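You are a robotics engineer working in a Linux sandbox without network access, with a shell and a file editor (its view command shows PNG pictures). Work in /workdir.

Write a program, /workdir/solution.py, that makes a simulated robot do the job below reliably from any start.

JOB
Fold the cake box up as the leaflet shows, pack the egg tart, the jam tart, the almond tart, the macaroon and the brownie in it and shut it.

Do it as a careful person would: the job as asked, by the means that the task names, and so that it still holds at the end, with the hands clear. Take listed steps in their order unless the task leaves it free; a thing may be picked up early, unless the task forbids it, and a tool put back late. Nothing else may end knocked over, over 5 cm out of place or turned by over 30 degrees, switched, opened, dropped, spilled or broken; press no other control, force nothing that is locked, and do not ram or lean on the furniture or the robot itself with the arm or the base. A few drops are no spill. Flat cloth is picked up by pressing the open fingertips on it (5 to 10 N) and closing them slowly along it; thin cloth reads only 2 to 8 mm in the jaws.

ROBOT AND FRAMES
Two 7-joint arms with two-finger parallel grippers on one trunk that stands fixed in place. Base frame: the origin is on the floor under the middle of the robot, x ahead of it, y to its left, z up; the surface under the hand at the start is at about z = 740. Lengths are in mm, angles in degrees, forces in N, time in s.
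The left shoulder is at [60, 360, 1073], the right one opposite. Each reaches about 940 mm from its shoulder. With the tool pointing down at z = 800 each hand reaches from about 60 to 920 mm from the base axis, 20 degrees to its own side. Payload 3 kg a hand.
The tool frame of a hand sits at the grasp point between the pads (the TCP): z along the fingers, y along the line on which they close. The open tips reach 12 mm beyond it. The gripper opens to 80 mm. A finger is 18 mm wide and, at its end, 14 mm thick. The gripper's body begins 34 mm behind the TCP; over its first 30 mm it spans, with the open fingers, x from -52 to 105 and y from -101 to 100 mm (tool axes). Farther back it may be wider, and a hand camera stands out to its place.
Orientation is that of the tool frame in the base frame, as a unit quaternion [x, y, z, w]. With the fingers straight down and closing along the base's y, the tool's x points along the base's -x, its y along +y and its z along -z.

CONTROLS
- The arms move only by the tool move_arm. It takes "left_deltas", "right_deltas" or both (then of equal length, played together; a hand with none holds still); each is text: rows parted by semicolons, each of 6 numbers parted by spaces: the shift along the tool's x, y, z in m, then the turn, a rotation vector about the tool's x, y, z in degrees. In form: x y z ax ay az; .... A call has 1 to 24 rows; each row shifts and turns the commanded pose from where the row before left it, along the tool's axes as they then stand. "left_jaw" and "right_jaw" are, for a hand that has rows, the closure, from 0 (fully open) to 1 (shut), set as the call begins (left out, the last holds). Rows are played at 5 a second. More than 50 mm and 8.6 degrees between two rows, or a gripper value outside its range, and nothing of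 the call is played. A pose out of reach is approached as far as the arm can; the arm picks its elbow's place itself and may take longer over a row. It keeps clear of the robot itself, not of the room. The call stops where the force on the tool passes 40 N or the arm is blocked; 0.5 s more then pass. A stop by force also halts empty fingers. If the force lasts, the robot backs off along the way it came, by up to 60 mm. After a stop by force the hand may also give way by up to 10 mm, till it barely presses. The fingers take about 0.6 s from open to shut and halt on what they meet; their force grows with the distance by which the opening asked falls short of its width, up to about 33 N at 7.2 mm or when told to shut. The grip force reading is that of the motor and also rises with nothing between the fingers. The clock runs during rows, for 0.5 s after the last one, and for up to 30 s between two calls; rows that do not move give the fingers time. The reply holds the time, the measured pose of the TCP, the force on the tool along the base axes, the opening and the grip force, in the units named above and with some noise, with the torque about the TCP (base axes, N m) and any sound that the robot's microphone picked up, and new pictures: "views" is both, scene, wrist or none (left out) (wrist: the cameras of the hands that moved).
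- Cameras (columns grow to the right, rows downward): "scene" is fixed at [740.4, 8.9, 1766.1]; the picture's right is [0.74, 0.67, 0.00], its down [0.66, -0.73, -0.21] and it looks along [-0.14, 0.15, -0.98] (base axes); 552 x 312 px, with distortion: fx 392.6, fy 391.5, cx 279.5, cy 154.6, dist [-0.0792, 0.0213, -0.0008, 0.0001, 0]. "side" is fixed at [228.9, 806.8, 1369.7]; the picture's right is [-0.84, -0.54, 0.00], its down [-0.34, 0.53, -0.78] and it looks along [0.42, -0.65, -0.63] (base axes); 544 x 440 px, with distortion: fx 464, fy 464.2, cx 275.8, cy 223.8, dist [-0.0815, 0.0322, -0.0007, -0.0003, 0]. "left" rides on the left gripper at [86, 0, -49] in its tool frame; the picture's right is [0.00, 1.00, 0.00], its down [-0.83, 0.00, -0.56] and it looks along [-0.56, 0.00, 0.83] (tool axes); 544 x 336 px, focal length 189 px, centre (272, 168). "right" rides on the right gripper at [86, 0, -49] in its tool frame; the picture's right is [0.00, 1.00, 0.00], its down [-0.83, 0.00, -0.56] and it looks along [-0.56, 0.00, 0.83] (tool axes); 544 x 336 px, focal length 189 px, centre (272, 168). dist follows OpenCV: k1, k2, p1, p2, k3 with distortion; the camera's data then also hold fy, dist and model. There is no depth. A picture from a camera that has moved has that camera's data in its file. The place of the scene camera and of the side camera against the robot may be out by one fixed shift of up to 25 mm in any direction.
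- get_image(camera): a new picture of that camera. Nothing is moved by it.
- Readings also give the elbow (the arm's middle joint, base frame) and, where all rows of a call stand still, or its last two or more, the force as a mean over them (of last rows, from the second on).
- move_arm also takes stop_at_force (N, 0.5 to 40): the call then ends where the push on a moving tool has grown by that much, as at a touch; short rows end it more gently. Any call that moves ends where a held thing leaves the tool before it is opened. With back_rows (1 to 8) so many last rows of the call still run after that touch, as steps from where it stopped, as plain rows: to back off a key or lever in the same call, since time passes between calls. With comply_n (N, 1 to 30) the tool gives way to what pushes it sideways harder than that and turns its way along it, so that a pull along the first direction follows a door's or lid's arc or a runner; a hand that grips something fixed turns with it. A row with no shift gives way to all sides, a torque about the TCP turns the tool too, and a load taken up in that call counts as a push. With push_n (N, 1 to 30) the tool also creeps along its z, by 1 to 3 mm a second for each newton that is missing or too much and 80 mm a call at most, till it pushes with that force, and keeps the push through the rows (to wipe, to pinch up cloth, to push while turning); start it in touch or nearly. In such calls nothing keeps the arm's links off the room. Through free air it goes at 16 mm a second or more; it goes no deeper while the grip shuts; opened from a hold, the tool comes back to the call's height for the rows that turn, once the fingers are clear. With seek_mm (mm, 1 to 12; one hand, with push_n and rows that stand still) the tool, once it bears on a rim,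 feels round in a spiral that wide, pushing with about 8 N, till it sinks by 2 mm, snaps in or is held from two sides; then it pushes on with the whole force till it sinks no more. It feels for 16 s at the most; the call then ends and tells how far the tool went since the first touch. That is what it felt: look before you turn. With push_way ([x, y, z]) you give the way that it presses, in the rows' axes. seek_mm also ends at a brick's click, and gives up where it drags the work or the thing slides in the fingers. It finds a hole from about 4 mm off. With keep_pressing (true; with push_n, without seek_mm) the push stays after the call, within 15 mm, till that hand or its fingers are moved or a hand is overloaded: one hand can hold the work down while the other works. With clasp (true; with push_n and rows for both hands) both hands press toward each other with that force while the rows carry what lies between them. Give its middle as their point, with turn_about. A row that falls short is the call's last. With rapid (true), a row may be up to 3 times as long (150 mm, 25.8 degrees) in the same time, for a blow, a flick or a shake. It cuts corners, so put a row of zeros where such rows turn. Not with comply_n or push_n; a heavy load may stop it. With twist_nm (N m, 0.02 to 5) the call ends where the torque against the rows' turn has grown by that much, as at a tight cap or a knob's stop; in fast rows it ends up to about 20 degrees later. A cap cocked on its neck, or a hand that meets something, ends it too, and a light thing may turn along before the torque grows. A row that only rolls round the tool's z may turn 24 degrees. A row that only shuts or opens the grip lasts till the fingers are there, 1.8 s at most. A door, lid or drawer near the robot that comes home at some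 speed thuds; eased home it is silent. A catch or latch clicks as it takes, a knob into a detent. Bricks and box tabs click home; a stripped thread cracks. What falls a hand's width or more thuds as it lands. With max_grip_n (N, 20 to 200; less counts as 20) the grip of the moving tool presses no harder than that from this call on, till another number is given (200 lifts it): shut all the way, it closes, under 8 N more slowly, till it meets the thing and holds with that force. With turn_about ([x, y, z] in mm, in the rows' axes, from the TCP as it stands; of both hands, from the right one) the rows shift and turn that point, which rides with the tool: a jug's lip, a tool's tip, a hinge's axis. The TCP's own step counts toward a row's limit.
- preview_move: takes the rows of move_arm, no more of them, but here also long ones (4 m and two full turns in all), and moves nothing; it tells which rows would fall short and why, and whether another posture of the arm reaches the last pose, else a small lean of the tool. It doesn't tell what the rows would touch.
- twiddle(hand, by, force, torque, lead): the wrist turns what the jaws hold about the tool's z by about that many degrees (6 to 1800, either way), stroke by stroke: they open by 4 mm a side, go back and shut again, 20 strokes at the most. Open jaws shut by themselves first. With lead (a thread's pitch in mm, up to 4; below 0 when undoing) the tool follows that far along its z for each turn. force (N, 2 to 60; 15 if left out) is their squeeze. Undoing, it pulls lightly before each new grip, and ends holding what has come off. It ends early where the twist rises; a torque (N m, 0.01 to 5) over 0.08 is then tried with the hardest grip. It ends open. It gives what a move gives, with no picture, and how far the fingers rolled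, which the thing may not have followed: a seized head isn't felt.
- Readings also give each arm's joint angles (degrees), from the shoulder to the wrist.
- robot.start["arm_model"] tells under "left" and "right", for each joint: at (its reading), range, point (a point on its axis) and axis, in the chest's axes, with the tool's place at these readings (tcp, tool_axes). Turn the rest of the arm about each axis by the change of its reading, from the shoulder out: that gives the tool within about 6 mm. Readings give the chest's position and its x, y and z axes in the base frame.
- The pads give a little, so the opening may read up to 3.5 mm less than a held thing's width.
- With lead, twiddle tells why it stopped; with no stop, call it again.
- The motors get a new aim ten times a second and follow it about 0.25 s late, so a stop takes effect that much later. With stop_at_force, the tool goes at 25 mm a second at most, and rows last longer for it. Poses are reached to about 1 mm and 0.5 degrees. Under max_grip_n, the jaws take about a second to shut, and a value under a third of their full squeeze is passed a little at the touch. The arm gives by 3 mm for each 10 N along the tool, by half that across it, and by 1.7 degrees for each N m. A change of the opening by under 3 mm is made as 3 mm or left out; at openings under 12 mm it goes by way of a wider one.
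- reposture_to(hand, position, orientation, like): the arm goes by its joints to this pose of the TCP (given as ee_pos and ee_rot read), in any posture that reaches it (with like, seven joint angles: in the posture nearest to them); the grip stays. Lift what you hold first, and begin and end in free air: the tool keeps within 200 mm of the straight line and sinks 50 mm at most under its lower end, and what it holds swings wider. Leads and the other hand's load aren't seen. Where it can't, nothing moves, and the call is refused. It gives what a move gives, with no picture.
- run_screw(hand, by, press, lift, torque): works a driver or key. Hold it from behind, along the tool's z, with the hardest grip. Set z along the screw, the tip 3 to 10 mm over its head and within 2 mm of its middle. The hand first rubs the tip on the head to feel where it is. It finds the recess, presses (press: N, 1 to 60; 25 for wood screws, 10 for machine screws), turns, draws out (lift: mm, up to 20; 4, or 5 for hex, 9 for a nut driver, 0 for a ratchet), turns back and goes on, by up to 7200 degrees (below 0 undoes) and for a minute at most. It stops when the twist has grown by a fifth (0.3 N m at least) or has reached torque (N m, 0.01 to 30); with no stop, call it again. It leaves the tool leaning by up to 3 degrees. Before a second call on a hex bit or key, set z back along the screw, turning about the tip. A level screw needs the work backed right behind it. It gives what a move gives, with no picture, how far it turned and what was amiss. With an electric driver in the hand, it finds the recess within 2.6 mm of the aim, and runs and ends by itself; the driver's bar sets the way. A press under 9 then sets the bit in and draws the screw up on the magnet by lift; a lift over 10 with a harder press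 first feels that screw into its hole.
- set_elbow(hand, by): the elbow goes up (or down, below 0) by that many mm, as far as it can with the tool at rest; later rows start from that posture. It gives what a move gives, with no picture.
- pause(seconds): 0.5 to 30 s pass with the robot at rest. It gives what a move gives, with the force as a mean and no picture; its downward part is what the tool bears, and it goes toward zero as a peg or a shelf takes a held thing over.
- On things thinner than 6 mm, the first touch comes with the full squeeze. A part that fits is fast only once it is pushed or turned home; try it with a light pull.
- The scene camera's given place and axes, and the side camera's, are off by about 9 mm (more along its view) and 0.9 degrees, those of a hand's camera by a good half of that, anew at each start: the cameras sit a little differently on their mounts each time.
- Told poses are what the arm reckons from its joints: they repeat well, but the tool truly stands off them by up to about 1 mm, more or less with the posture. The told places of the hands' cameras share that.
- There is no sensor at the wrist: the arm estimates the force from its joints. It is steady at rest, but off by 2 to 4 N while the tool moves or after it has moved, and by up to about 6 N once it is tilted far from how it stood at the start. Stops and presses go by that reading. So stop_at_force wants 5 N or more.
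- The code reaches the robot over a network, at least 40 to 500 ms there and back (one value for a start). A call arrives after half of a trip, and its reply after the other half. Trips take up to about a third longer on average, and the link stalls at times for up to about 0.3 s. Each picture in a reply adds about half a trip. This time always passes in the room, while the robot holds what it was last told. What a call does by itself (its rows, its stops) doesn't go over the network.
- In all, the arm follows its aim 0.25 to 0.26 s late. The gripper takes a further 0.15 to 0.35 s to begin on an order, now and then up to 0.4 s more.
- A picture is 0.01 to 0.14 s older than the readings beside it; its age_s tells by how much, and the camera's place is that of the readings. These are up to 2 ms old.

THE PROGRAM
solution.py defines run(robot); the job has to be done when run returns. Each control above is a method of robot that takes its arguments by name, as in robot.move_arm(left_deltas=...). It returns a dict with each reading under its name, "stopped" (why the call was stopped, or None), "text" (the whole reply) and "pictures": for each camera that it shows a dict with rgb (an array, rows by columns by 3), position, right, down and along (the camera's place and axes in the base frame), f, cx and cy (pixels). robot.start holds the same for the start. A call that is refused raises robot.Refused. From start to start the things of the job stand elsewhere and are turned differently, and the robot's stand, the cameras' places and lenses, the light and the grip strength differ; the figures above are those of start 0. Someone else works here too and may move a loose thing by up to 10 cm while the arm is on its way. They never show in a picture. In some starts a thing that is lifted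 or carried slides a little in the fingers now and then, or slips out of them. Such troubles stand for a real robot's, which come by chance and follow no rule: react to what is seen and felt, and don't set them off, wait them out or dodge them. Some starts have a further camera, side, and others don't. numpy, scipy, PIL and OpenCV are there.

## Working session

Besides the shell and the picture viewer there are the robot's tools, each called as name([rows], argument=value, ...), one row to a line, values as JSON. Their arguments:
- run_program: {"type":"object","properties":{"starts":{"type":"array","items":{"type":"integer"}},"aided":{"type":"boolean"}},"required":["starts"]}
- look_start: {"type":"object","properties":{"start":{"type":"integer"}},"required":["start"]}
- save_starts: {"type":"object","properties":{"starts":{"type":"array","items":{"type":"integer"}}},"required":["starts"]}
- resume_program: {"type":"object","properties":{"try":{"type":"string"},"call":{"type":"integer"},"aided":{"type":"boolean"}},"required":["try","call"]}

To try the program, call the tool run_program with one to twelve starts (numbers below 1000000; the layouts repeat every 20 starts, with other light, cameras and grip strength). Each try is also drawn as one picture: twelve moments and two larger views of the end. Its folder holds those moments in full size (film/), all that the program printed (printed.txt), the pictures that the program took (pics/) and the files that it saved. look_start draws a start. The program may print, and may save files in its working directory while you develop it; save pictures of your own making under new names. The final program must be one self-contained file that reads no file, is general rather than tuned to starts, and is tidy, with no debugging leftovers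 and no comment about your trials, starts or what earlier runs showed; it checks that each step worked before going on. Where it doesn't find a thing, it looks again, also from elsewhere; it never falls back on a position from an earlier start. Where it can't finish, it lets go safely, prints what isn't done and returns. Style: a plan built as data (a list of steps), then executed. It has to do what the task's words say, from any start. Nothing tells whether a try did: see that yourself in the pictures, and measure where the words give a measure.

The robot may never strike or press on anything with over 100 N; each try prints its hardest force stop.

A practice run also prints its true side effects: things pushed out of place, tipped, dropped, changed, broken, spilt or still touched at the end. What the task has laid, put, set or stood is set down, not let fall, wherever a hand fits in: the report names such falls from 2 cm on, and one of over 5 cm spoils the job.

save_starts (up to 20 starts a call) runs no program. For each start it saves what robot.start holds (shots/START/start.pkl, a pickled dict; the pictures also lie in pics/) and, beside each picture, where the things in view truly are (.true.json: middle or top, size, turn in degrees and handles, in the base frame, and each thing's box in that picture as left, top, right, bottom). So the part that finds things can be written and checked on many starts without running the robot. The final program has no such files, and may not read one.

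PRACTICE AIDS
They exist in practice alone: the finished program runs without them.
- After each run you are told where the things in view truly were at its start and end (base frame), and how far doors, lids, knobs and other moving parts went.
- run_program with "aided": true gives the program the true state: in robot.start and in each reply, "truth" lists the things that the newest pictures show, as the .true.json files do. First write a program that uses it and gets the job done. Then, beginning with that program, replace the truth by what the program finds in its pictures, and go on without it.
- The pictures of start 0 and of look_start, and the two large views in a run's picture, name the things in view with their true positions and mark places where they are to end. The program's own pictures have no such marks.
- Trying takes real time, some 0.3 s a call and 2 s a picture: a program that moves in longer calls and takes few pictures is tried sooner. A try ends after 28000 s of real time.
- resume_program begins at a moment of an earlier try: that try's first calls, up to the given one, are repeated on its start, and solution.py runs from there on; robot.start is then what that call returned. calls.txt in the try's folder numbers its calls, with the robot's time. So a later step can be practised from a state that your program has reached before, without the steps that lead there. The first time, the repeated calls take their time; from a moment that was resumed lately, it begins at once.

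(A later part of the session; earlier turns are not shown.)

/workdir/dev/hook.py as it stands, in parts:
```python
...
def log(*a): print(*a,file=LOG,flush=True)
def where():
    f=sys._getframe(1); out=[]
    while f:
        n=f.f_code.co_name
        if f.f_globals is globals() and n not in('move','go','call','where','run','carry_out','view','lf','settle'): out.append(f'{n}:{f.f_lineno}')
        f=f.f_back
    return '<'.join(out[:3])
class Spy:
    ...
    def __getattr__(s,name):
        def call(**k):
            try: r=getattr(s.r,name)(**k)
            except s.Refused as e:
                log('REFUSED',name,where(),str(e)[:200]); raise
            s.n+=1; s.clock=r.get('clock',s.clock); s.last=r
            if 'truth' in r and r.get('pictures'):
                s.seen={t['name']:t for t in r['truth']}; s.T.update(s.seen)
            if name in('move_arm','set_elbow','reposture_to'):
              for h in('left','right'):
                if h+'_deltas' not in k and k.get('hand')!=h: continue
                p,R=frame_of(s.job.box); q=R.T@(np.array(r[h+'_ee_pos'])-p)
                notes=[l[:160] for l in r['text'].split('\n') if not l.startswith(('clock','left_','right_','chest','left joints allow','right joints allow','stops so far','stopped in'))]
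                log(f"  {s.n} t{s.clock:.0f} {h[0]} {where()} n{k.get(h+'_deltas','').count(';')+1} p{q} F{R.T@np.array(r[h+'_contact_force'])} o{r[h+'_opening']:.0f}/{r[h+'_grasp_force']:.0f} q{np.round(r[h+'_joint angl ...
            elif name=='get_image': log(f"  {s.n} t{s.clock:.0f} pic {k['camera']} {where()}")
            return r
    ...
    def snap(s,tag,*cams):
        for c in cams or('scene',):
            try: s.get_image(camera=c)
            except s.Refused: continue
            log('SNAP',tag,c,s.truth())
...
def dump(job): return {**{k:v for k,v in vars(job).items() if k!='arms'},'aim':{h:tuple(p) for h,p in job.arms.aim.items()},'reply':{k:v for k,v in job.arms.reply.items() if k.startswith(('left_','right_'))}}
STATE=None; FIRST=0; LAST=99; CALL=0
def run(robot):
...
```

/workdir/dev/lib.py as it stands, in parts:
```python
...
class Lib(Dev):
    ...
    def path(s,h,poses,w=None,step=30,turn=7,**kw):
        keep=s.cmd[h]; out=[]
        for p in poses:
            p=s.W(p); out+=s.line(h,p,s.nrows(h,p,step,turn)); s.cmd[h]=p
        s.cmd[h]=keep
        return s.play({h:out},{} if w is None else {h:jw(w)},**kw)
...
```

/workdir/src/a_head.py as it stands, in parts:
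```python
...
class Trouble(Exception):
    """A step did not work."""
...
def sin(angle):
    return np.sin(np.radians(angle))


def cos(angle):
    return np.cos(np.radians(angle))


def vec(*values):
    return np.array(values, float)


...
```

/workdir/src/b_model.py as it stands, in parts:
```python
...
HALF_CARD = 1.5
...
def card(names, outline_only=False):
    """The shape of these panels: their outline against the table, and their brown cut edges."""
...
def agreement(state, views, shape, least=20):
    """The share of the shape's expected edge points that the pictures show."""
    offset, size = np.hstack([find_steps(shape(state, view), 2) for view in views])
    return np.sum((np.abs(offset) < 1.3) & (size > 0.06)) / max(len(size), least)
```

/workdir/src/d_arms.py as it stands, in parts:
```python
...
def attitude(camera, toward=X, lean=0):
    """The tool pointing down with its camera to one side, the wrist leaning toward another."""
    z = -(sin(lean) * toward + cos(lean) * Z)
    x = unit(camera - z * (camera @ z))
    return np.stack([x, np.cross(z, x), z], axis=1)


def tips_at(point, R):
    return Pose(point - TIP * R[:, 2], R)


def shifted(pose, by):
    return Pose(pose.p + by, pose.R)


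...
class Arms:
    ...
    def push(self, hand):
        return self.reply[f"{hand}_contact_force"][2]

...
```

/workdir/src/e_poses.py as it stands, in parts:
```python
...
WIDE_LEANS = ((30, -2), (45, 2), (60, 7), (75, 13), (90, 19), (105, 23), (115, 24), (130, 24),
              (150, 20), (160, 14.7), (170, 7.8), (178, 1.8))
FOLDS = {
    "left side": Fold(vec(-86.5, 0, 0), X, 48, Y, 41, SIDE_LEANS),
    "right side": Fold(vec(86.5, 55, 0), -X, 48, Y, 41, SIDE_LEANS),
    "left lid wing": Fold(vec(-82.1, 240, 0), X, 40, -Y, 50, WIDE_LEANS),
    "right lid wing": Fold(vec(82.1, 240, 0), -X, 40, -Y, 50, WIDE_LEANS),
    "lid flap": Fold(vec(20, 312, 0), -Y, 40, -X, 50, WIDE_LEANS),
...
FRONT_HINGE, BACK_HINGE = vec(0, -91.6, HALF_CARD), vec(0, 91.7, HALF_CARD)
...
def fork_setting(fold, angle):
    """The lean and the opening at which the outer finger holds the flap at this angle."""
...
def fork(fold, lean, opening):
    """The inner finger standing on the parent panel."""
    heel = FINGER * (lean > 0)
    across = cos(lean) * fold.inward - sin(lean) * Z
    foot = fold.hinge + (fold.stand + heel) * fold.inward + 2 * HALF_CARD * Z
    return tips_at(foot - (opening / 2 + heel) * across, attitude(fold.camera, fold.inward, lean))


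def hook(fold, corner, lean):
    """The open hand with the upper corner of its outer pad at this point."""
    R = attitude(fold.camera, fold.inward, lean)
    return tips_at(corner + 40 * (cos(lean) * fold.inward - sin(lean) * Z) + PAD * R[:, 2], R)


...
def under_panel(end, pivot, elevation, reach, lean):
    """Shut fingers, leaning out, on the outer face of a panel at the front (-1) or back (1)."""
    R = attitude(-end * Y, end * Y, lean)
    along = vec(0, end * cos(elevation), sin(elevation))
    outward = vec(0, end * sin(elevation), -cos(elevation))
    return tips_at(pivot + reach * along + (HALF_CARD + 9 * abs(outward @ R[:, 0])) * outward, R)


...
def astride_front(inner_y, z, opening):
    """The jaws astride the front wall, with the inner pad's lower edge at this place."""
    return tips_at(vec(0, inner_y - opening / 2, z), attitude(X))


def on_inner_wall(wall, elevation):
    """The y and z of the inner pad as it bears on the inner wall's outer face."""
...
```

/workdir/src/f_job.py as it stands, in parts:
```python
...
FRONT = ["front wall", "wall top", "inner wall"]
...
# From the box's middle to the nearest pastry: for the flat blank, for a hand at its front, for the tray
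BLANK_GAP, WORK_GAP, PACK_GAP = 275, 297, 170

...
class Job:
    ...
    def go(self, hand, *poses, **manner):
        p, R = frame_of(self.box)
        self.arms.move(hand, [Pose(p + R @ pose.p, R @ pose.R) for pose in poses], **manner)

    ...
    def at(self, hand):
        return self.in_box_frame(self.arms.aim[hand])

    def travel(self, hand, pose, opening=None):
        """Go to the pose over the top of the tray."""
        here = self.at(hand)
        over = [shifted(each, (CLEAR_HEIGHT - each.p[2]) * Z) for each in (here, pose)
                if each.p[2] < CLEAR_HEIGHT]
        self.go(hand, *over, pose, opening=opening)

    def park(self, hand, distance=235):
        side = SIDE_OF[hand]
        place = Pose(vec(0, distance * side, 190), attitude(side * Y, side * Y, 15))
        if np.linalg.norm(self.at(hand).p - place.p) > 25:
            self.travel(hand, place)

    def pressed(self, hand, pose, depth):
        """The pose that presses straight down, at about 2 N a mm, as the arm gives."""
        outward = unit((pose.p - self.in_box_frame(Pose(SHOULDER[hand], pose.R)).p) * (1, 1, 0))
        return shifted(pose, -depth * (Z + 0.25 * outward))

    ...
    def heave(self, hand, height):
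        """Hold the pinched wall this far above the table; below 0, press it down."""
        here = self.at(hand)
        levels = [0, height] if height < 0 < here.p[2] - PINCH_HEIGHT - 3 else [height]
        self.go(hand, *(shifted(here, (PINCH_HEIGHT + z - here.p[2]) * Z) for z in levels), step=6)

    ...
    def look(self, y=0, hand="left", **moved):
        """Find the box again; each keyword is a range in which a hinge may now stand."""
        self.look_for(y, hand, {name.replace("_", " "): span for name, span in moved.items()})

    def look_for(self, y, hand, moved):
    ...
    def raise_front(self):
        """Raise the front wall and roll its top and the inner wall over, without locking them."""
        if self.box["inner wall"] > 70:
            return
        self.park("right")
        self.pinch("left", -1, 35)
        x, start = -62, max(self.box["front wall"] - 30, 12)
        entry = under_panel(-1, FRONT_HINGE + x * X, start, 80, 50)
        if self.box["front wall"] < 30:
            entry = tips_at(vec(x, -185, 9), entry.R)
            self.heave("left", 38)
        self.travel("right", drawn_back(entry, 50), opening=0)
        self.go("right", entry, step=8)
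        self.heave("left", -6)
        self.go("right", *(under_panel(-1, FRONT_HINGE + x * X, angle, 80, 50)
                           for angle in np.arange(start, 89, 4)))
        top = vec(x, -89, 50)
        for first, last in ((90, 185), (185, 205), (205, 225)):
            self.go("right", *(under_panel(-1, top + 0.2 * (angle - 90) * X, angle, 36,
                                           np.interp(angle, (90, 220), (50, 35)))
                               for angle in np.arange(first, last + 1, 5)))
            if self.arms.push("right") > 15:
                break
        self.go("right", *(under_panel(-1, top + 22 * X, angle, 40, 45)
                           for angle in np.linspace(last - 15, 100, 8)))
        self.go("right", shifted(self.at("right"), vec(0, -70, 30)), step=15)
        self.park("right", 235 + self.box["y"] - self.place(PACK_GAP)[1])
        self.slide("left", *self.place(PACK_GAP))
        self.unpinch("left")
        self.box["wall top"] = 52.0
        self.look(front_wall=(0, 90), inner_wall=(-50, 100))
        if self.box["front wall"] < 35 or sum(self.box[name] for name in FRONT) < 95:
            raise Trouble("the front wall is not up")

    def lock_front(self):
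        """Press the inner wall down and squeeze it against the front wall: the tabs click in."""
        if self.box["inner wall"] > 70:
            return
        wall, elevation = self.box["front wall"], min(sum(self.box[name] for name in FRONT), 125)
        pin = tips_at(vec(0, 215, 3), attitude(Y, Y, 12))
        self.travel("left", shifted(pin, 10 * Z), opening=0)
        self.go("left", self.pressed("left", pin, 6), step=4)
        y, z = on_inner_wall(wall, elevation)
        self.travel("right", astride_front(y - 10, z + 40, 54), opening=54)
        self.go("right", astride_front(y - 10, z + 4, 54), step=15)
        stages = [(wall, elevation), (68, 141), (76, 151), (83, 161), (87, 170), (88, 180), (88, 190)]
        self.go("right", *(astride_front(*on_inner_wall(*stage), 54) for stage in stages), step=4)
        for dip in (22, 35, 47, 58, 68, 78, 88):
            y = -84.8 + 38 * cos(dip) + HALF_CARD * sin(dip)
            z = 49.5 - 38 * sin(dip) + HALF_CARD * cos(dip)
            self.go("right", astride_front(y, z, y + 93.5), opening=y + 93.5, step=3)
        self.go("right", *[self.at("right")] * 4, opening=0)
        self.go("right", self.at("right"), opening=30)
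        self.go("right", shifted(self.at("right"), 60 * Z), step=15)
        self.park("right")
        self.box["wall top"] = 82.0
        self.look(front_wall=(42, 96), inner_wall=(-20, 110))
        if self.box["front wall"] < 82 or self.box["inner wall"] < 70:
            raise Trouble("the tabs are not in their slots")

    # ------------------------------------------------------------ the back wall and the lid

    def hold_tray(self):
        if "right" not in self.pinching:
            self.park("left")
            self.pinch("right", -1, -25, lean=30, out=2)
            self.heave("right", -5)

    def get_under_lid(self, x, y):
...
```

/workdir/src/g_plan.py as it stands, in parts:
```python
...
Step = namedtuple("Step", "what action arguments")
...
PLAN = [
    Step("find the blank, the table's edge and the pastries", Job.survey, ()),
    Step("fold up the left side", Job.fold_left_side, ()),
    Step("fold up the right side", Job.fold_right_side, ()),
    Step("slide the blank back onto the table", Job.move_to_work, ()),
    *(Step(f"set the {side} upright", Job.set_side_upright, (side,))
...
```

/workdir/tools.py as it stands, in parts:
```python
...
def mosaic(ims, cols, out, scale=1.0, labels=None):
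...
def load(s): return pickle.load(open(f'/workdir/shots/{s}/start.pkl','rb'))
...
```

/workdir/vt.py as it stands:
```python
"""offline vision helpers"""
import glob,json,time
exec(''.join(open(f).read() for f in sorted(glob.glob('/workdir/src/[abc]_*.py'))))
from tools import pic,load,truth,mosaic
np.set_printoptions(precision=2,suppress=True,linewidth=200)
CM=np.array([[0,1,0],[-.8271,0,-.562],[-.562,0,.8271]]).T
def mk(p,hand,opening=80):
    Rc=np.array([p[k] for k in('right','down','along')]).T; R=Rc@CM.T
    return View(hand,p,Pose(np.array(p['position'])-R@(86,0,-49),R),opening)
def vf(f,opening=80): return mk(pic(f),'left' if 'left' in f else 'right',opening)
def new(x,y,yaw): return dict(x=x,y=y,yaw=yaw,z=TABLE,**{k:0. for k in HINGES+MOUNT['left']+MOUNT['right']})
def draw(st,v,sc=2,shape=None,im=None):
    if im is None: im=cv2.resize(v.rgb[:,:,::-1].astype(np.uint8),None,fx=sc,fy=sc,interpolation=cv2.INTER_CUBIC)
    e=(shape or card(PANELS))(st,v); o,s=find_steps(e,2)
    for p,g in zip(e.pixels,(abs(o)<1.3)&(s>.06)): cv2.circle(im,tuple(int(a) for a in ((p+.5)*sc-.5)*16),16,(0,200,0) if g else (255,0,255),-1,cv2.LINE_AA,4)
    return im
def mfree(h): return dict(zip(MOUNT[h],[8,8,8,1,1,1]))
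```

```bash
cd /workdir && python3 - <<'E'
f=open('src/f_job.py').read()
def rep(a,b):
    global f
    assert f.count(a)==1,(f.count(a),a)
    f=f.replace(a,b)
a=f.index('    def lock_front(self):'); b=f.index('    # ------------------------------------------------------------ the back wall and the lid')
f=f[:a]+'''    def look_at_front(self):
        """Whether the front is locked, or else how it has sprung back."""
        self.box["wall top"] = 52.0
        view = self.look(front_wall=(0, 90), inner_wall=(-50, 100))
        locked = {**self.box, **dict(zip(FRONT, (90.0, 81.0, 98.0)))}
        if agreement(locked, [view], card(FRONT)) > agreement(self.box, [view], card(FRONT)):
            self.box = locked

    def lock_front(self):
        """Press the inner wall down and squeeze it against the front wall: the tabs click in."""
        if self.box["inner wall"] > 70:
            return
        wall, elevation = self.box["front wall"], sum(self.box[name] for name in FRONT)
        pin = tips_at(vec(0, 215, 3), attitude(Y, Y, 12))
        self.travel("left", shifted(pin, 10 * Z), opening=0)
        self.go("left", self.pressed("left", pin, 6), step=4)
        y, z = on_inner_wall(wall, elevation)
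        self.travel("right", astride_front(y - 8, z + 40, 54), opening=54)
        self.go("right", astride_front(y - 8, z + 6, 54), step=15)
        # The wall is kept short of upright: between the sides it would lever the ears under the roll.
        self.go("right", *(astride_front(*on_inner_wall(*stage), 54)
                           for stage in np.linspace((wall, elevation), (79, 180), 6)), step=4)
        for dip, back in ((3, 3), (15, 3), (27, 2.5), (38, 2), (48, 1), (58, 0), (68, 0), (78, 0), (88, 0)):
            y = -84.8 - back + 38 * cos(dip) + HALF_CARD * sin(dip) - 4 * (dip < 10)
            z = 49.5 - 38 * sin(dip) + HALF_CARD * cos(dip)
            opening = y + 93.5 + back
            self.go("right", astride_front(y, z, opening), opening=opening, step=3)
            if dip < 50 and self.arms.push("right") > 14:
                raise Trouble("the inner wall is caught on an ear")
        self.go("right", *[self.at("right")] * 4, opening=0)
        self.go("right", self.at("right"), opening=30)
        self.go("right", shifted(self.at("right"), 60 * Z), step=15)
        self.park("right")
        self.look_at_front()
        if self.box["inner wall"] < 70 or self.box["front wall"] < 82:
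            raise Trouble("the tabs are not in their slots")

'''+f[b:]
rep('''        self.box["wall top"] = 52.0
        self.look(front_wall=(0, 90), inner_wall=(-50, 100))
        if self.box["front wall"] < 35''','''        self.look_at_front()
        if self.box["front wall"] < 35''')
rep('''        self.look_for(y, hand, {name.replace''','''        return self.look_for(y, hand, {name.replace''')
rep('''        x, start = -62, max(self.box["front wall"] - 30, 12)
        entry = under_panel(-1, FRONT_HINGE + x * X, start, 80, 50)
        if self.box["front wall"] < 30:
            entry = tips_at(vec(x, -185, 9), entry.R)
            self.heave("left", 38)
''','''        x, start = -62, max(self.box["front wall"] - 30, 20)
        entry = under_panel(-1, FRONT_HINGE + x * X, start, 80, 45)
        if self.box["front wall"] < 30:
            entry = tips_at(vec(x, -180, 19), entry.R)
            self.heave("left", 55)
''')
rep('''under_panel(-1, FRONT_HINGE + x * X, angle, 80, 50)
''','''under_panel(-1, FRONT_HINGE + x * X, angle, 80, min(37 + 0.4 * angle, 50))
''')
rep('BLANK_GAP, WORK_GAP, PACK_GAP = 275, 297, 170','BLANK_GAP, WORK_GAP, PACK_GAP = 275, 300, 170')
open('src/f_job.py','w').write(f)
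f=open('dev/hook.py').read()
f=f.replace('''            elif name=='get_image':''','''              if WATCH and any(w in where() for w in WATCH) and name=='move_arm':
                for c in WATCHCAM: s.snap('',c)
            elif name=='get_image' and 'snap' not in where():''').replace('STATE=None;','WATCH=(); WATCHCAM=("right",); STATE=None;')
open('dev/hook.py','w').write(f)
E
echo "WATCH=('lock_front',)" > dev/w1.py; ./build from=046_start3:11 exp=w1 last=16
```

```text
resume 046_start3 call 229
```

resume_program(try="046_start3", call=229, aided=true)

```text
start 3: the program ran to its end; ended at 537 s after 24 calls; force stops 0; side effects: none; picture: runs/047_start3/film.png
truly, at the start (base frame, mm): cake box middle [626.0, 154.0, 741.0], turned 6.0 degrees; egg tart middle [515.0, -88.0, 761.0], turned -90.0 degrees; cake box inside top [626.0, 156.0, 743.0], turned 6.0 degrees; jam tart middle [515.0, -172.0, 761.0], turned -86.0 degrees; almond tart middle [600.0, -88.0, 761.0], turned -82.0 degrees; macaroon middle [600.0, -172.0, 762.0], turned -78.0 degrees; brownie middle [685.0, -130.0, 761.0], turned -74.0 degrees; blue saucer middle [720.0, -350.0, 758.0], turned -90.0 degrees; cake box back wall middle [614.0, 269.0, 741.0], turned to -0.0 degrees (shut 90.0, open 0.0); cake box right back ear middle [724.0, 280.0, 741.0], turned to 0.0 degrees (shut 90.0, open 0.0); cake box right side middle [736.0, 165.0, 741.0], turned to 0.0 degrees (shut 90.0, open 0.0); cake box left back ear middle [504.0, 257.0, 741.0], turned to 0.0 degrees (shut 90.0, open 0.0); cake box left side middle [516.0, 142.0, 741.0], turned to 0.0 degrees (shut 90.0, open 0.0); red napkin middle [568.0, -527.0, 768.0], its own corners [[547.0, -497.0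, 741.0], [566.0, -651.0, 741.0], [664.0, -463.0, 767.0], [582.0, -378.0, 749.0]], 21% lying open; brown pastry board middle [600.0, -130.0, 745.0], turned -90.0 degrees; cake box lid middle [602.0, 379.0, 741.0], turned to 0.0 degrees (shut 90.0, open 0.0)
truly, at the end (base frame, mm): cake box middle [562.0, 110.0, 742.0], turned 0.0 degrees; egg tart middle [529.0, -73.0, 761.0], turned -99.0 degrees; cake box inside top [562.0, 112.0, 743.0], turned 0.0 degrees; jam tart middle [511.0, -160.0, 761.0], turned -89.0 degrees; almond tart middle [600.0, -81.0, 761.0], turned -85.0 degrees; macaroon middle [596.0, -165.0, 762.0], turned -81.0 degrees; brownie middle [683.0, -127.0, 761.0], turned -77.0 degrees; cake box inner wall middle [562.0, 3.0, 806.0], turned to 16.1 degrees (shut 90.0, open 0.0); cake box wall top middle [562.0, -10.0, 783.0], turned to 52.5 degrees (shut 90.0, open 0.0); brown pastry board middle [598.0, -123.0, 745.0], turned -93.0 degrees; cake box lid middle [562.0, 336.0, 741.0], turned to 0.0 degrees (shut 90.0, open 0.0); cake box lid flap middle [561.0, 442.0, 742.0], turned to 0.0 degrees (shut 90.0, open 0.0); cake box front wall middle [562.0, 4.0, 761.0], turned to 52.1 degrees (shut 90.0, open 0.0); cake box right lid wing middle [662.0, 340.0, 742.0], turned to 0.3 degrees (shut 90.0, open 0.0); cake box left lid wing middle [461.0, 339.0, 742.0], turned to 0.1 degrees (shut 90.0, open 0.0); cake box left front ear middle [500.0, 16.0, 770.0], turned to 79.7 degrees (shut 90.0, open 0.0)
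truly, parts that move: cake box back wall turns from 90 (shut) to 0 (open) degrees: -0 at the start, -0.3 to 0.1 on the way, -0 at the end; cake box right back ear turns from 90 (shut) to 0 (open) degrees: 0 at the start, -18.9 to 119.7 on the way, 83 at the end; cake box right side turns from 90 (shut) to 0 (open) degrees: 0 at the start, 0 to 144.6 on the way, 84.5 at the end; cake box left back ear turns from 90 (shut) to 0 (open) degrees: 0 at the start, -7.6 to 120.8 on the way, 78 at the end; cake box left side turns from 90 (shut) to 0 (open) degrees: 0 at the start, 0 to 138.3 on the way, 80.1 at the end; cake box lid turns from 90 (shut) to 0 (open) degrees: 0 at the start, 0 to 0.2 on the way, 0 at the end; cake box inner wall turns from 90 (shut) to 0 (open) degrees: 0 at the start, 0 to 36.5 on the way, 16.1 at the end; cake box wall top turns from 90 (shut) to 0 (open) degrees: -0 at the start, -0 to 97.6 on the way, 52.5 at the end
Could not lock the inner wall's tabs: the inner wall is caught on an ear
FAILED at step 11 call 253
```

```bash
cd /workdir; cat > lg <<'E'
#!/bin/bash
# lg DIR [fromstep] : compact log
awk -v s="STEP ${2:-0} " 'index($0,s)==1{p=1} p||s=="STEP 0 "' /workdir/runs/$1/log.txt | sed 's/ q\[[^]]*\]//; s/travel:[0-9]*<//; s/  */ /g; s/\[ /[/g; s/SNAP  *[a-z]* //; s/ tilt0//' | cut -c1-${3:-150}
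E
chmod +x lg; ./lg 047_start3; ls runs/047_start3/pics | head -30 | tr '\n' ' '
```

```text
STEP 11 call 229 t0 lock the inner wall's tabs
 230 t498 l lock_front:1056 n16 p[-0.4 216.7 24.9] F[2.1 0.5 0.9] o0/21 
[562.0, 110.0, 742.0] 0.0 IW=12 LB=78 RB=83 WT=52
 232 t500 l lock_front:1057 n5 p[-1. 216.8 16.4] F[-2.7 -1.2 20.1] o0/21 
[562.0, 110.0, 742.0] 0.0 IW=12 LB=78 RB=83 WT=52
 234 t504 r lock_front:1059 n14 p[0.1 -155.8 133.8] F[-1.6 -0.9 0.7] o55/0 
[562.0, 110.0, 742.0] 0.0 FW=50 IW=12 LF=79 WT=52
 236 t507 r lock_front:1060 n3 p[0.5 -156. 100. ] F[-2.5 -0.3 0.2] o55/0 
[562.0, 110.0, 742.0] 0.0 FW=50 IW=12 LF=79 RF=83 WT=52
 238 t513 r lock_front:1062 n23 p[0.7 -85. 68.9] F[-0.9 -2.9 2.7] o54/0 
[562.0, 110.0, 741.0] 0.0 FW=91 IW=18 LF=115 RF=104 WT=66
 240 t515 r lock_front:1068 n4 p[1. -75.5 65.1] F[-1.5 -3.2 4.2] o43/0 
[562.0, 110.0, 741.0] 0.0 FW=91 IW=19 LF=114 RF=103 WT=70
 242 t517 r lock_front:1068 n3 p[1.4 -73.9 60.8] F[0.5 -5.6 11.6] o45/0 
[562.0, 110.0, 741.0] 0.0 FW=91 IW=28 LF=114 RF=103 WT=68
 244 t520 r lock_front:1068 n3 p[1.6 -73.7 53.7] F[-1.1 1.2 11.7] o42/0 
[562.0, 110.0, 741.0] 0.0 FW=90 IW=30 LF=108 RF=93 WT=77
 246 t522 r lock_front:1068 n3 p[1.6 -73.6 52.2] F[-1.5 1.9 20.1] o41/4 
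[562.0, 110.0, 741.0] 0.0 FW=90 IW=36 LF=106 RF=93 WT=74
 248 t525 r release:734<let_go:725 n1 p[1.5 -73.7 52.1] F[-1.4 -0.1 1.7] o61/0 
 249 t527 r release:735<let_go:725 n6 p[0.4 -76.6 112.4] F[-1.7 2.4 -0.7] o61/0 
 250 t532 r park:685<let_go:725 n14 p[-0.2 -234.7 181.7] F[-1. -0.1 -1.7] o61/0 
 251 t533 l release:734<let_go:725 n1 p[-0.9 216.9 16.4] F[-2.3 -1.6 20.3] o0/21 
 252 t535 l release:735<let_go:725 n6 p[-2.7 232.1 76.7] F[1.5 0. 0.8] o0/21 
 253 t537 l park:685<let_go:725 n4 p[-0.5 235.8 182. ] F[1.9 1.6 0.6] o0/21 
271_left.json 271_left.png 274_right.json 274_right.png 276_right.json 276_right.png 278_right.json 278_right.png 280_right.json 280_right.png 282_right.json 282_right.png 284_right.json 284_right.png 286_right.json 286_right.png 288_right.json 288_right.png 290_right.json 290_right.png 
```

```bash
cd /workdir && python3 -c "
from tools import *
fs=['runs/047_start3/pics/%d_right.png'%n for n in (280,282,286,290)]
mosaic([cv2.imread(f)[60:300,130:420] for f in fs],2,'tmp/a.png',1.9,['hover','level','d15','d38'])"
```

```text
(no output)
```

View /workdir/tmp/a.png

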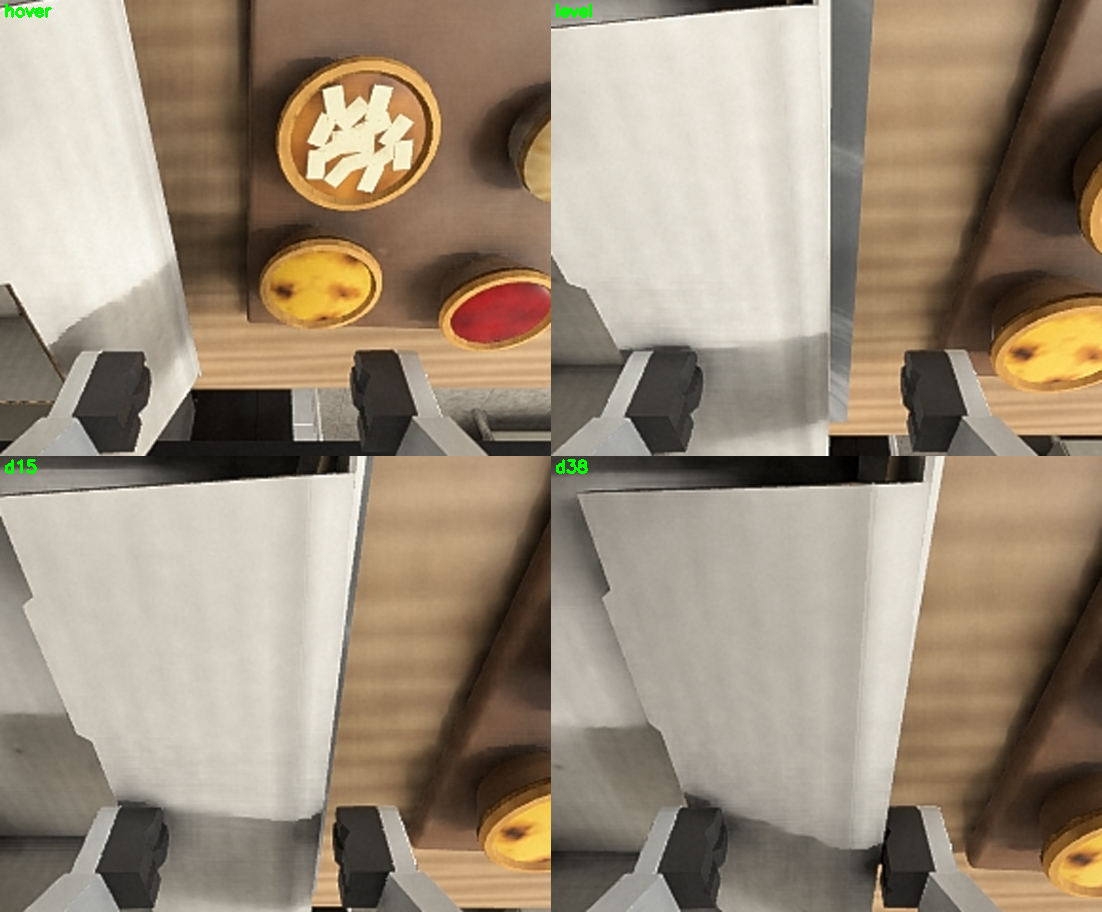

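```bash
cd /workdir && ./lg 046_start3 5 | sed -n 1,30p | cut -c1-110; python3 - <<'E'
exec(''.join(open(f'/workdir/src/{f}.py').read() for f in ('a_head','b_model','c_scene','d_arms','e_poses')))
fold=FOLDS['right side']._replace(stand=50,leans=WIDE_LEANS)
for a in (66,80,100,120,130,140,150,160,170):
    l,o=fork_setting(fold,a); print(a,round(l),round(o,1),fork(fold,l,o).p.round(1))
E
```

```text
STEP 5 call 113 t223 set the right side upright
 114 t228 l bend_further:876<bend:980 n16 p[80.4 54.3 80.6] F[1.4 0.2 3.3] o80/0 
 115 t230 l bend_further:877<bend:980<set_side_upright:982 n4 p[80.1 54.6 32.9] F[1.3 1.2 1.5] o80/0 
 116 t232 l bend_further:878<bend:980<set_side_upright:982 n7 p[74.6 55.7 23.7] F[8. 0.3 13.5] o78/0 
 117 t234 l drive_over:855<bend_further:879<bend:980 n1 p[68.7 55.3 22.1] F[5.2 -0.3 13.2] o70/0 
 118 t235 l drive_over:855<bend_further:879<bend:980 n1 p[67.2 55.5 24.3] F[4.8 3. 13.8] o69/0 
 119 t236 l drive_over:855<bend_further:879<bend:980 n1 p[64.7 55.3 25.1] F[3.9 1.5 13.6] o66/0 
 120 t238 l drive_over:855<bend_further:879<bend:980 n1 p[61. 55.1 26.9] F[3. 0.9 14.1] o62/0 
 121 t240 l drive_over:855<bend_further:879<bend:980 n1 p[58.2 55.2 27.5] F[3.2 1.5 15.5] o58/0 
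 122 t241 l drive_over:855<bend_further:879<bend:980 n1 p[56.2 55.1 28.5] F[4.4 0. 16.5] o56/0 
 123 t242 l drive_over:855<bend_further:879<bend:980 n1 p[53.7 55.5 28.6] F[3.6 1.2 14.9] o51/0 
 124 t244 l drive_over:855<bend_further:879<bend:980 n1 p[52. 55.3 28. ] F[5.2 1.5 16.2] o47/0 
 125 t246 l drive_over:855<bend_further:879<bend:980 n1 p[50.1 55.3 27.4] F[4.4 0.7 16.2] o44/0 
 126 t247 l drive_over:855<bend_further:879<bend:980 n1 p[48.4 55.4 26.9] F[3.5 2.1 16.8] o41/0 
 127 t249 l drive_over:855<bend_further:879<bend:980 n1 p[47.2 55.5 26.2] F[4. 1.1 17. ] o37/1 
 128 t250 l drive_over:855<bend_further:879<bend:980 n1 p[46.1 55.3 25.3] F[2.9 2.4 17.6] o35/0 
 129 t252 l drive_over:855<bend_further:879<bend:980 n1 p[45.8 55.2 24.8] F[3.6 2.3 18.7] o32/3 
 130 t254 l drive_over:855<bend_further:879<bend:980 n1 p[46. 55.3 24. ] F[6. 2.8 17.1] o31/7 
 131 t255 l drive_over:855<bend_further:879<bend:980 n1 p[47.1 55. 23.5] F[7.9 0.9 14.3] o30/4 
 132 t256 l drive_over:855<bend_further:879<bend:980 n1 p[47.4 55. 23.1] F[4.2 3.1 19.6] o29/4 
 133 t257 l drive_over:858<bend_further:879<bend:980 n3 p[47.8 55.3 24.1] F[5.1 0.6 9.8] o29/4 
 134 t259 l drive_over:861<bend_further:879<bend:980 n2 p[45.6 55.2 25.7] F[3.1 0.8 6.4] o34/2 
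 135 t260 l drive_over:861<bend_further:879<bend:980 n1 p[48.8 55.4 28.1] F[1.2 -0.1 5.5] o43/0 
 136 t262 l drive_over:861<bend_further:879<bend:980 n1 p[55.2 54.8 29.3] F[1.1 -1.6 7.7] o57/0 
 137 t264 l drive_over:861<bend_further:879<bend:980 n1 p[63.5 55.1 25.9] F[-0.2 -1.4 8.4] o67/0 
 138 t266 l drive_over:862<bend_further:879<bend:980 n6 p[64.1 55.3 104.5] F[2.4 -0.2 0.9] o67/0 
 139 t270 l picture:740<look_for:753 n15 p[-45.5 0.3 166.5] F[1.4 1.2 1.1] o67/0 
 140 t270 pic left picture:741<look_for:753<bend:981
LOOK est [543.3, 206.8] -1.6 LS=80 RS=85 agree 0.88 cpu 0.2
 tru [544.0, 208.0, 742.0] -1.0 LB=-1 LF=-1 LS=80 RF=-5 RS=84
66 9 70.3 [69.  55.  23.1]
80 15 65.8 [64.6 55.  26.9]
100 22 55.3 [56.7 55.  29.7]
120 24 42.5 [49.7 55.  28.5]
130 24 37.6 [47.5 55.  27.5]
140 22 33.0 [46.2 55.  25.7]
150 20 28.0 [44.7 55.  24. ]
160 15 24.6 [44.8 55.  21.5]
170 8 22.4 [45.8 55.  18.5]
```

```bash
cd /workdir && cat > dev/w2.py <<'E'
WATCH=('lock2',)
def lock2(self,spy):
        wall, elevation = self.box["front wall"], sum(self.box[name] for name in FRONT)
        pin = tips_at(vec(0, 215, 3), attitude(Y, Y, 12))
        self.travel("left", shifted(pin, 10 * Z), opening=0)
        self.go("left", self.pressed("left", pin, 6), step=4)
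        y, z = on_inner_wall(wall, elevation)
        self.travel("right", astride_front(y - 8, z + 40, 54), opening=54)
        self.go("right", astride_front(y - 8, z + 6, 54), *(astride_front(*on_inner_wall(*stage), 54)
                           for stage in np.linspace((wall, elevation), (88, 190), 6)), step=5)
        for dip in (22,35,47,58,68):
            y = -84.8 + 38 * cos(dip) + HALF_CARD * sin(dip)
            z = 49.5 - 38 * sin(dip) + HALF_CARD * cos(dip)
            self.go("right", astride_front(y, z, y+93.5), opening=y+93.5, step=3)
        self.go("right", astride_front(-73, 9, 20.5), opening=20.5, step=3)
        self.go("right", *[astride_front(-80, 9, 13)]*3, opening=0)
        for y,z in((-88,12),(-92,14),(-88,9),(-94,14),(-88,14),(-96,12)):
            if self.arms.opening('right')<12.5: break
            self.go("right", astride_front(y, z, 0),step=2)
        self.go("right", astride_front(-88.3, 11, 0), opening=30)
        self.go("right", shifted(self.at("right"), 60 * Z), step=15)
        self.park("right")
        self.look_at_front()
PLAN[11]=Step('lock',lambda j:lock2(j,0),())
E
./build from=046_start3:11 exp=w2 last=16
```

```text
resume 046_start3 call 229
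```

resume_program(try="046_start3", call=229, aided=true)

```text
start 3: the program ran to its end; ended at 632 s after 65 calls; force stops 0; side effects: none; picture: runs/048_start3/film.png
truly, at the start (base frame, mm): cake box middle [626.0, 154.0, 741.0], turned 6.0 degrees; egg tart middle [515.0, -88.0, 761.0], turned -90.0 degrees; cake box inside top [626.0, 156.0, 743.0], turned 6.0 degrees; jam tart middle [515.0, -172.0, 761.0], turned -86.0 degrees; almond tart middle [600.0, -88.0, 761.0], turned -82.0 degrees; macaroon middle [600.0, -172.0, 762.0], turned -78.0 degrees; brownie middle [685.0, -130.0, 761.0], turned -74.0 degrees; blue saucer middle [720.0, -350.0, 758.0], turned -90.0 degrees; cake box back wall middle [614.0, 269.0, 741.0], turned to -0.0 degrees (shut 90.0, open 0.0); cake box right back ear middle [724.0, 280.0, 741.0], turned to 0.0 degrees (shut 90.0, open 0.0); cake box right side middle [736.0, 165.0, 741.0], turned to 0.0 degrees (shut 90.0, open 0.0); cake box left back ear middle [504.0, 257.0, 741.0], turned to 0.0 degrees (shut 90.0, open 0.0); cake box left side middle [516.0, 142.0, 741.0], turned to 0.0 degrees (shut 90.0, open 0.0); red napkin middle [568.0, -527.0, 768.0], its own corners [[547.0, -497.0, 741.0], [566.0, -651.0, 741.0], [664.0, -463.0, 767.0], [582.0, -378.0, 749.0]], 21% lying open; brown pastry board middle [600.0, -130.0, 745.0], turned -90.0 degrees; cake box lid middle [602.0, 379.0, 741.0], turned to 0.0 degrees (shut 90.0, open 0.0)
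truly, at the end (base frame, mm): cake box middle [563.0, 108.0, 741.0], turned -1.0 degrees; egg tart middle [529.0, -73.0, 761.0], turned -99.0 degrees; cake box inside top [563.0, 110.0, 743.0], turned -1.0 degrees; jam tart middle [511.0, -160.0, 761.0], turned -89.0 degrees; almond tart middle [600.0, -81.0, 761.0], turned -85.0 degrees; macaroon middle [596.0, -165.0, 762.0], turned -81.0 degrees; brownie middle [683.0, -127.0, 761.0], turned -77.0 degrees; cake box lid flap middle [565.0, 347.0, 908.0], turned to 1.3 degrees (shut 90.0, open 0.0); cake box lid middle [565.0, 292.0, 818.0], turned to 56.2 degrees (shut 90.0, open 0.0); cake box left lid wing middle [464.0, 295.0, 820.0], turned to 0.1 degrees (shut 90.0, open 0.0); cake box right lid wing middle [666.0, 293.0, 820.0], turned to 0.3 degrees (shut 90.0, open 0.0); brown pastry board middle [598.0, -123.0, 745.0], turned -93.0 degrees; cake box wall top middle [562.0, 19.0, 790.0], turned to 80.5 degrees (shut 90.0, open 0.0); cake box front wall middle [562.0, 16.0, 766.0], turned to 89.5 degrees (shut 90.0, open 0.0); cake box inner wall middle [563.0, 23.0, 767.0], turned to 98.5 degrees (shut 90.0, open 0.0); cake box right front ear middle [620.0, 19.0, 766.0], turned to 89.6 degrees (shut 90.0, open 0.0)
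truly, parts that move: cake box back wall turns from 90 (shut) to 0 (open) degrees: -0 at the start, -2.3 to 7 on the way, 2.6 at the end; cake box right back ear turns from 90 (shut) to 0 (open) degrees: 0 at the start, 0 to 83 on the way, 83 at the end; cake box right side turns from 90 (shut) to 0 (open) degrees: 0 at the start, 0 to 88.7 on the way, 88.7 at the end; cake box left back ear turns from 90 (shut) to 0 (open) degrees: 0 at the start, 0 to 78.6 on the way, 78.1 at the end; cake box left side turns from 90 (shut) to 0 (open) degrees: 0 at the start, 0 to 89.9 on the way, 89.7 at the end; cake box lid turns from 90 (shut) to 0 (open) degrees: 0 at the start, -0.8 to 115.2 on the way, 56.2 at the end; cake box inner wall turns from 90 (shut) to 0 (open) degrees: 12.2 at the start, 12.2 to 107.2 on the way, 98.5 at the end; cake box left front ear turns from 90 (shut) to 0 (open) degrees: 79.1 at the start, 79.1 to 113.8 on the way, 89.6 at the end
Could not fold up the back wall: the box is not to be made out
FAILED at step 12 call 294
```

```bash
cd /workdir; ./lg 048_start3 | sed -n '10,$p' | sed 's/\[56[23].0, 1[01][089].0, 74[12].0\] //' | cut -c1-120
```

```text
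 238 t513 r lock2:1430<<lambda>:1445 n4 p[1.9 -78.7 64.9] F[-1.4 -4.6 8.6] o54/0 
0.0 FW=91 IW=27 LF=114 RF=103 WT=64
 240 t515 r lock2:1435<<lambda>:1445 n4 p[2. -71.5 55.1] F[-1.2 -2.8 11.1] o44/0 
0.0 FW=91 IW=30 LF=113 RF=101 WT=74
 242 t518 r lock2:1435<<lambda>:1445 n3 p[2. -71.5 53.5] F[-1.2 -2.4 22.9] o43/7 
0.0 FW=91 IW=35 LF=111 RF=100 WT=72
 244 t520 r lock2:1435<<lambda>:1445 n3 p[1.3 -75.5 37.7] F[-0.3 1.4 3.7] o36/1 
0.0 FW=90 IW=43 LF=91 RF=92 WT=90
 246 t523 r lock2:1435<<lambda>:1445 n2 p[0.5 -77.8 33. ] F[0.4 2.9 1.9] o31/1 
0.0 FW=90 IW=47 LF=90 RF=90 WT=97
 248 t525 r lock2:1435<<lambda>:1445 n2 p[0.6 -80.9 30.7] F[-1.1 1. 3.9] o25/2 
0.0 FW=90 IW=55 LF=90 RF=90 WT=97
 250 t528 r lock2:1436<<lambda>:1445 n3 p[1. -81.9 29.6] F[-4.6 -1. 14.5] o23/9 
0.0 FW=90 IW=60 LF=90 RF=90 WT=97
 252 t530 r lock2:1437<<lambda>:1445 n3 p[0.9 -83.2 29.2] F[-2.3 5.9 11.3] o21/23 
0.0 FW=89 IW=64 LF=90 RF=90 WT=95
 254 t532 r lock2:1440<<lambda>:1445 n2 p[0.9 -83.3 29.2] F[-0. 10.3 6.1] o21/22 
0.0 FW=89 IW=66 LF=90 RF=90 WT=94
 256 t534 r lock2:1440<<lambda>:1445 n3 p[-0.1 -86.9 29.7] F[-1.4 12.4 2.1] o18/20 
0.0 FW=89 IW=83 LF=90 RF=90 WT=83
 258 t537 r lock2:1440<<lambda>:1445 n4 p[-0.1 -86.8 29.8] F[-6. -0.2 15.4] o17/18 
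0.0 FW=90 IW=88 LF=91 RF=90 WT=79
 260 t540 r lock2:1440<<lambda>:1445 n4 p[-0.2 -90.8 30.2] F[-0.4 9.5 0.1] o9/23 
0.0 BW=-2 FW=90 IW=107 LF=90 LID=2 RF=90 WT=73
 262 t542 r lock2:1441<<lambda>:1445 n1 p[0.7 -88.3 24.8] F[-1.8 0.2 -1.4] o30/0 
0.0 BW=-1 FW=90 IW=102 LF=90 LID=1 RF=90 WT=77
 264 t544 r lock2:1442<<lambda>:1445 n4 p[0.3 -88.2 84.9] F[-0.2 1.1 -0.2] o30/0 
0.0 BW=-1 FW=90 IW=101 LF=90 LID=1 RF=90 WT=78
 266 t549 r park:685<lock2:1443 n15 p[-0.3 -235.8 192.4] F[-0.3 0.8 -0.1] o30/0 
 267 t553 l picture:740<look_for:753 n17 p[-45. -0.2 164.8] F[2.2 1.1 -0.9] o0/21 
 268 t553 pic left picture:741<look_for:753<look:747
LOOK est [562.5, 108.1] -0.2 FW=87 IW=40 LB=77 LF=79 LS=89 RB=83 RF=81 RS=89 WT=51 agree 0.79 cpu 1.7
 tru 0.0 FW=90 IW=100 LB=78 LF=90 LS=89 RF=90 RS=89 WT=79
STEP 12 call 268 t553 fold up the back wall
 269 t559 l park:685<hold_tray:1083 n14 p[-0.9 235.1 189.6] F[1.7 1. 1.2] o0/21 
 270 t562 r pinch:696<hold_tray:1084 n9 p[-87.1 -47. 81.3] F[-0.6 0.4 -0.8] o44/0 
 271 t564 r pinch:697<hold_tray:1084<get_under_lid:1089 n4 p[-87. -24.9 42.2] F[0.7 1.3 -2.1] o44/0 
 272 t566 r pinch:699<hold_tray:1084<get_under_lid:1089 n4 p[-87.2 -25. 42.2] F[0.7 1.3 -2.3] o3/27 
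 273 t567 r heave:705<hold_tray:1085<get_under_lid:1089 n1 p[-87. -24.8 42. ] F[-1.4 0.4 6.8] o3/27 
 274 t572 l get_under_lid:1091<raise_back:1099 n24 p[-44.5 374.4 122.6] F[1.4 -0.4 0.7] o0/21 
 275 t575 l get_under_lid:1091<raise_back:1099 n5 p[-50.7 392. 50.9] F[1.6 0.3 0.5] o0/21 
 276 t577 r heave:705<get_under_lid:1092<raise_back:1099 n9 p[-86.6 -25.2 86.6] F[-1. -0.2 -0.6] o3/27 
 277 t580 l get_under_lid:1093<raise_back:1099 n7 p[-50.6 349.2 16.3] F[1.2 0.1 1.5] o0/22 
 278 t582 r heave:705<get_under_lid:1094<raise_back:1099 n9 p[-86.7 -24.9 41.9] F[-1.3 -0.7 12.5] o3/27 
 279 t588 l raise_back:1100 n24 p[-50.1 210.6 202.5] F[2.2 -0.4 -0.7] o0/21 
 280 t594 l raise_back:1100 n24 p[-50.6 114.6 71.9] F[3.4 1.7 2.3] o0/21 
 281 t599 l raise_back:1100 n24 p[-50.3 192.5 195. ] F[0.9 -1.7 0.5] o0/21 heard: click, click
 282 t603 l raise_back:1100 n15 p[-50.8 345.2 149.5] F[2.1 -1.4 0.4] o0/21 
 283 t605 l raise_back:1105 n4 p[-50.2 345.3 259.9] F[2.8 -0.6 0. ] o0/21 
 284 t609 l picture:740<look_for:753 n16 p[-45.1 209.5 259.2] F[0.7 2.8 1.7] o0/22 
 285 t609 pic left picture:741<look_for:753<look:747
 286 t614 l picture:740<look_for:753 n3 p[-75.3 229.7 330.2] F[1.2 1.4 0.8] o0/21 
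 287 t614 pic left picture:741<look_for:753<look:747
 288 t618 l picture:740<look_for:753 n3 p[-5. 210.8 369.6] F[0.3 1.4 0.2] o0/21 
 289 t618 pic left picture:741<look_for:753<look:747
 tru 0.0 BW=3 FW=90 IW=99 LB=78 LF=90 LS=90 RF=90 RS=89 WT=80
 290 t622 r heave:705<release:730<let_go:725 n1 p[-86.4 -24.7 41.6] F[-0.1 -0.3 13.1] o3/27 
 291 t624 r unpinch:716<release:731<let_go:725 n1 p[-86.2 -24.6 41.9] F[1.6 -0.1 -0.5] o40/0 
 292 t626 r unpinch:717<release:731<let_go:725 n3 p[-87.3 -55.3 87.1] F[1.9 0.7 -2.7] o40/0 
 293 t628 r park:685<let_go:725 n8 p[-0.2 -235.4 184.3] F[-0.1 -0. -1.4] o40/0 
 294 t632 l park:685<let_go:725 n14 p[0.2 235.8 190. ] F[0. -0.1 0.1] o0/21 
```

```bash
cd /workdir && python3 - <<'E'
import re
s=open('dev/lib.py').read()
for n in ('earpose','ear','backwall'):
    m=re.search(r'^def %s\(.*?(?=^def |\Z)'%n,s,re.S|re.M)
    if m: print(m.group(0))
E
./lg 046_start3 9 | sed -n 1,12p | cut -c1-110
```

```text
def ear(b,sx,sy,top=166,log=()):
    h=HAND[sy]; hg=np.array([sx*86.5,sy*88.2,0])
    def at(ph,gap=0):
        a=np.radians(ph); e=np.array([-sx*np.sin(a),sy*np.cos(a),0]); n=np.array([-sx*np.cos(a),-sy*np.sin(a),0])
        sup=16*abs(n[0])+9*abs(n[1])
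        return tipat(leanc(hg+36*e-(1.5+sup+gap)*n+30*Z,sy,10+15*np.clip(ph/150,0,1)))
    one(b,h,up(at(-40,8),70),0); one(b,h,at(-40,8),step=15)
    for a0,a1 in ((-40,45),(45,90),(90,top)):
        b.path(h,[at(a) for a in np.linspace(a0,a1,9)[1:]])
        if log: b.stt(f'ear{a1}',log)
    b.path(h,[at(a) for a in np.linspace(top,100,6)[1:]]+[up(at(100),d) for d in(10,25,50,75)])

def backwall(b):
    P=pinch(b,-1,-1,y=-25,t=30,dx=3); one(b,'right',up(P,42),step=8); b.stt('lifted')
    xf=-50; R0=tipat(lean((xf,341,9),90,50))
    one(b,'left',up(back(R0,50),110),0); one(b,'left',back(R0,50),step=25); one(b,'left',R0,step=8)
    one(b,'right',up(P,0),step=5); one(b,'right',up(P,-6),step=2); b.stt('down')
    sweep(b,[(2,4,195,50),(18,33,192,55),(28,66,188,62),(28,92,175,70),(32,97,110,70),(42,102,60,68),(56,108,32,62),(72,118,14,55),(84,120,0,50),(91,100,-6,50)],xf)
    sweep(b,[(91,100,-6,50),(70,100,10,60),(45,90,60,70),(35,75,170,70),(20,35,235,60)],xf); one(b,'left',up(b.loc('left'),60)); b.stt('rest'); return P
LEANS={40:((0,-20),(15,-12),(30,-2),(45,2),(60,7),(75,13),(90,19),(105,23),(115,24),(130,24),(150,20),(160,14.7),(170,7.8),(178,1.8)),
       48:((0,-20),(15,-12),(30,-2),(45,6),(58,12),(70,16),(80,20),(90,23),(100,26),(110,28),(135,28),(150,25),(160,18))}

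STEP 9 call 193 t398 fold in the left back ear
 194 t402 l park:685<bend:992 n14 p[0.6 234.6 189.1] F[0.4 0.9 2. ] o0/21 
 195 t405 r pinch:696<bend:993 n7 p[-84.8 -72.4 84.7] F[-2.7 0.4 0.4] o44/0 
 196 t406 r pinch:697<bend:993<fold_ear:1007 n4 p[-85.3 -57.9 42.3] F[-0.4 0.9 -0.3] o44/0 
 197 t409 r pinch:699<bend:993<fold_ear:1007 n4 p[-85. -57.9 42.9] F[-0.4 1. -0.1] o3/27 
 198 t410 r heave:705<bend:994<fold_ear:1007 n1 p[-84.8 -57.9 42.8] F[-2.1 0.3 7.3] o3/27 
 199 t412 l bend:996<fold_ear:1007 n8 p[-129.7 103.9 71.8] F[1.9 1.4 1.1] o0/21 
 200 t414 l bend:997<fold_ear:1007 n2 p[-129.4 104.5 42.5] F[1.7 2.6 0.6] o0/21 
 201 t419 l bend:999<fold_ear:1007 n24 p[-45.8 86.5 41.7] F[3.1 0.5 0. ] o0/22 
 202 t421 l bend:999<fold_ear:1007 n6 p[-48.1 98.6 117. ] F[1.9 0.8 -0.3] o0/22 
 203 t423 r unpinch:716<bend:1004<fold_ear:1007 n1 p[-84.7 -57.9 42.8] F[-0.3 0.5 -0.4] o40/0 
 204 t425 r unpinch:717<bend:1004<fold_ear:1007 n3 p[-85.6 -78.4 95.8] F[-0.5 2.7 -2.5] o40/0 
```

```bash
cd /workdir && ls runs/048_start3/pics | grep left.png | tr '\n' ' '; cat > tmp/t9.py <<'E'
import sys; sys.path.insert(0,'/workdir')
exec(open('/workdir/vt.py').read()); import pickle
st=pickle.loads(pickle.load(open('/workdir/runs/048_start3/states.pkl','rb'))[12][1])['box']
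fs=sorted(glob.glob('/workdir/runs/048_start3/pics/*left.png')); v=vf(fs[1],0)
lk={**st,'front wall':90,'wall top':80,'inner wall':99,'left front ear':90,'right front ear':90}
print(agreement(st,[v],card(FRONT:=['front wall','wall top','inner wall'])),agreement(lk,[v],card(FRONT)),len(card(FRONT)(st,v).pixels),len(card(FRONT)(lk,v).pixels))
mosaic([draw(st,v,1.2),draw(lk,v,1.2)],2,'/workdir/tmp/a.png')
E
python3 tmp/t9.py
```

```text
272_left.png 313_left.png 331_left.png 334_left.png 336_left.png 0.5932203389830508 0.5223880597014925 59 67
```

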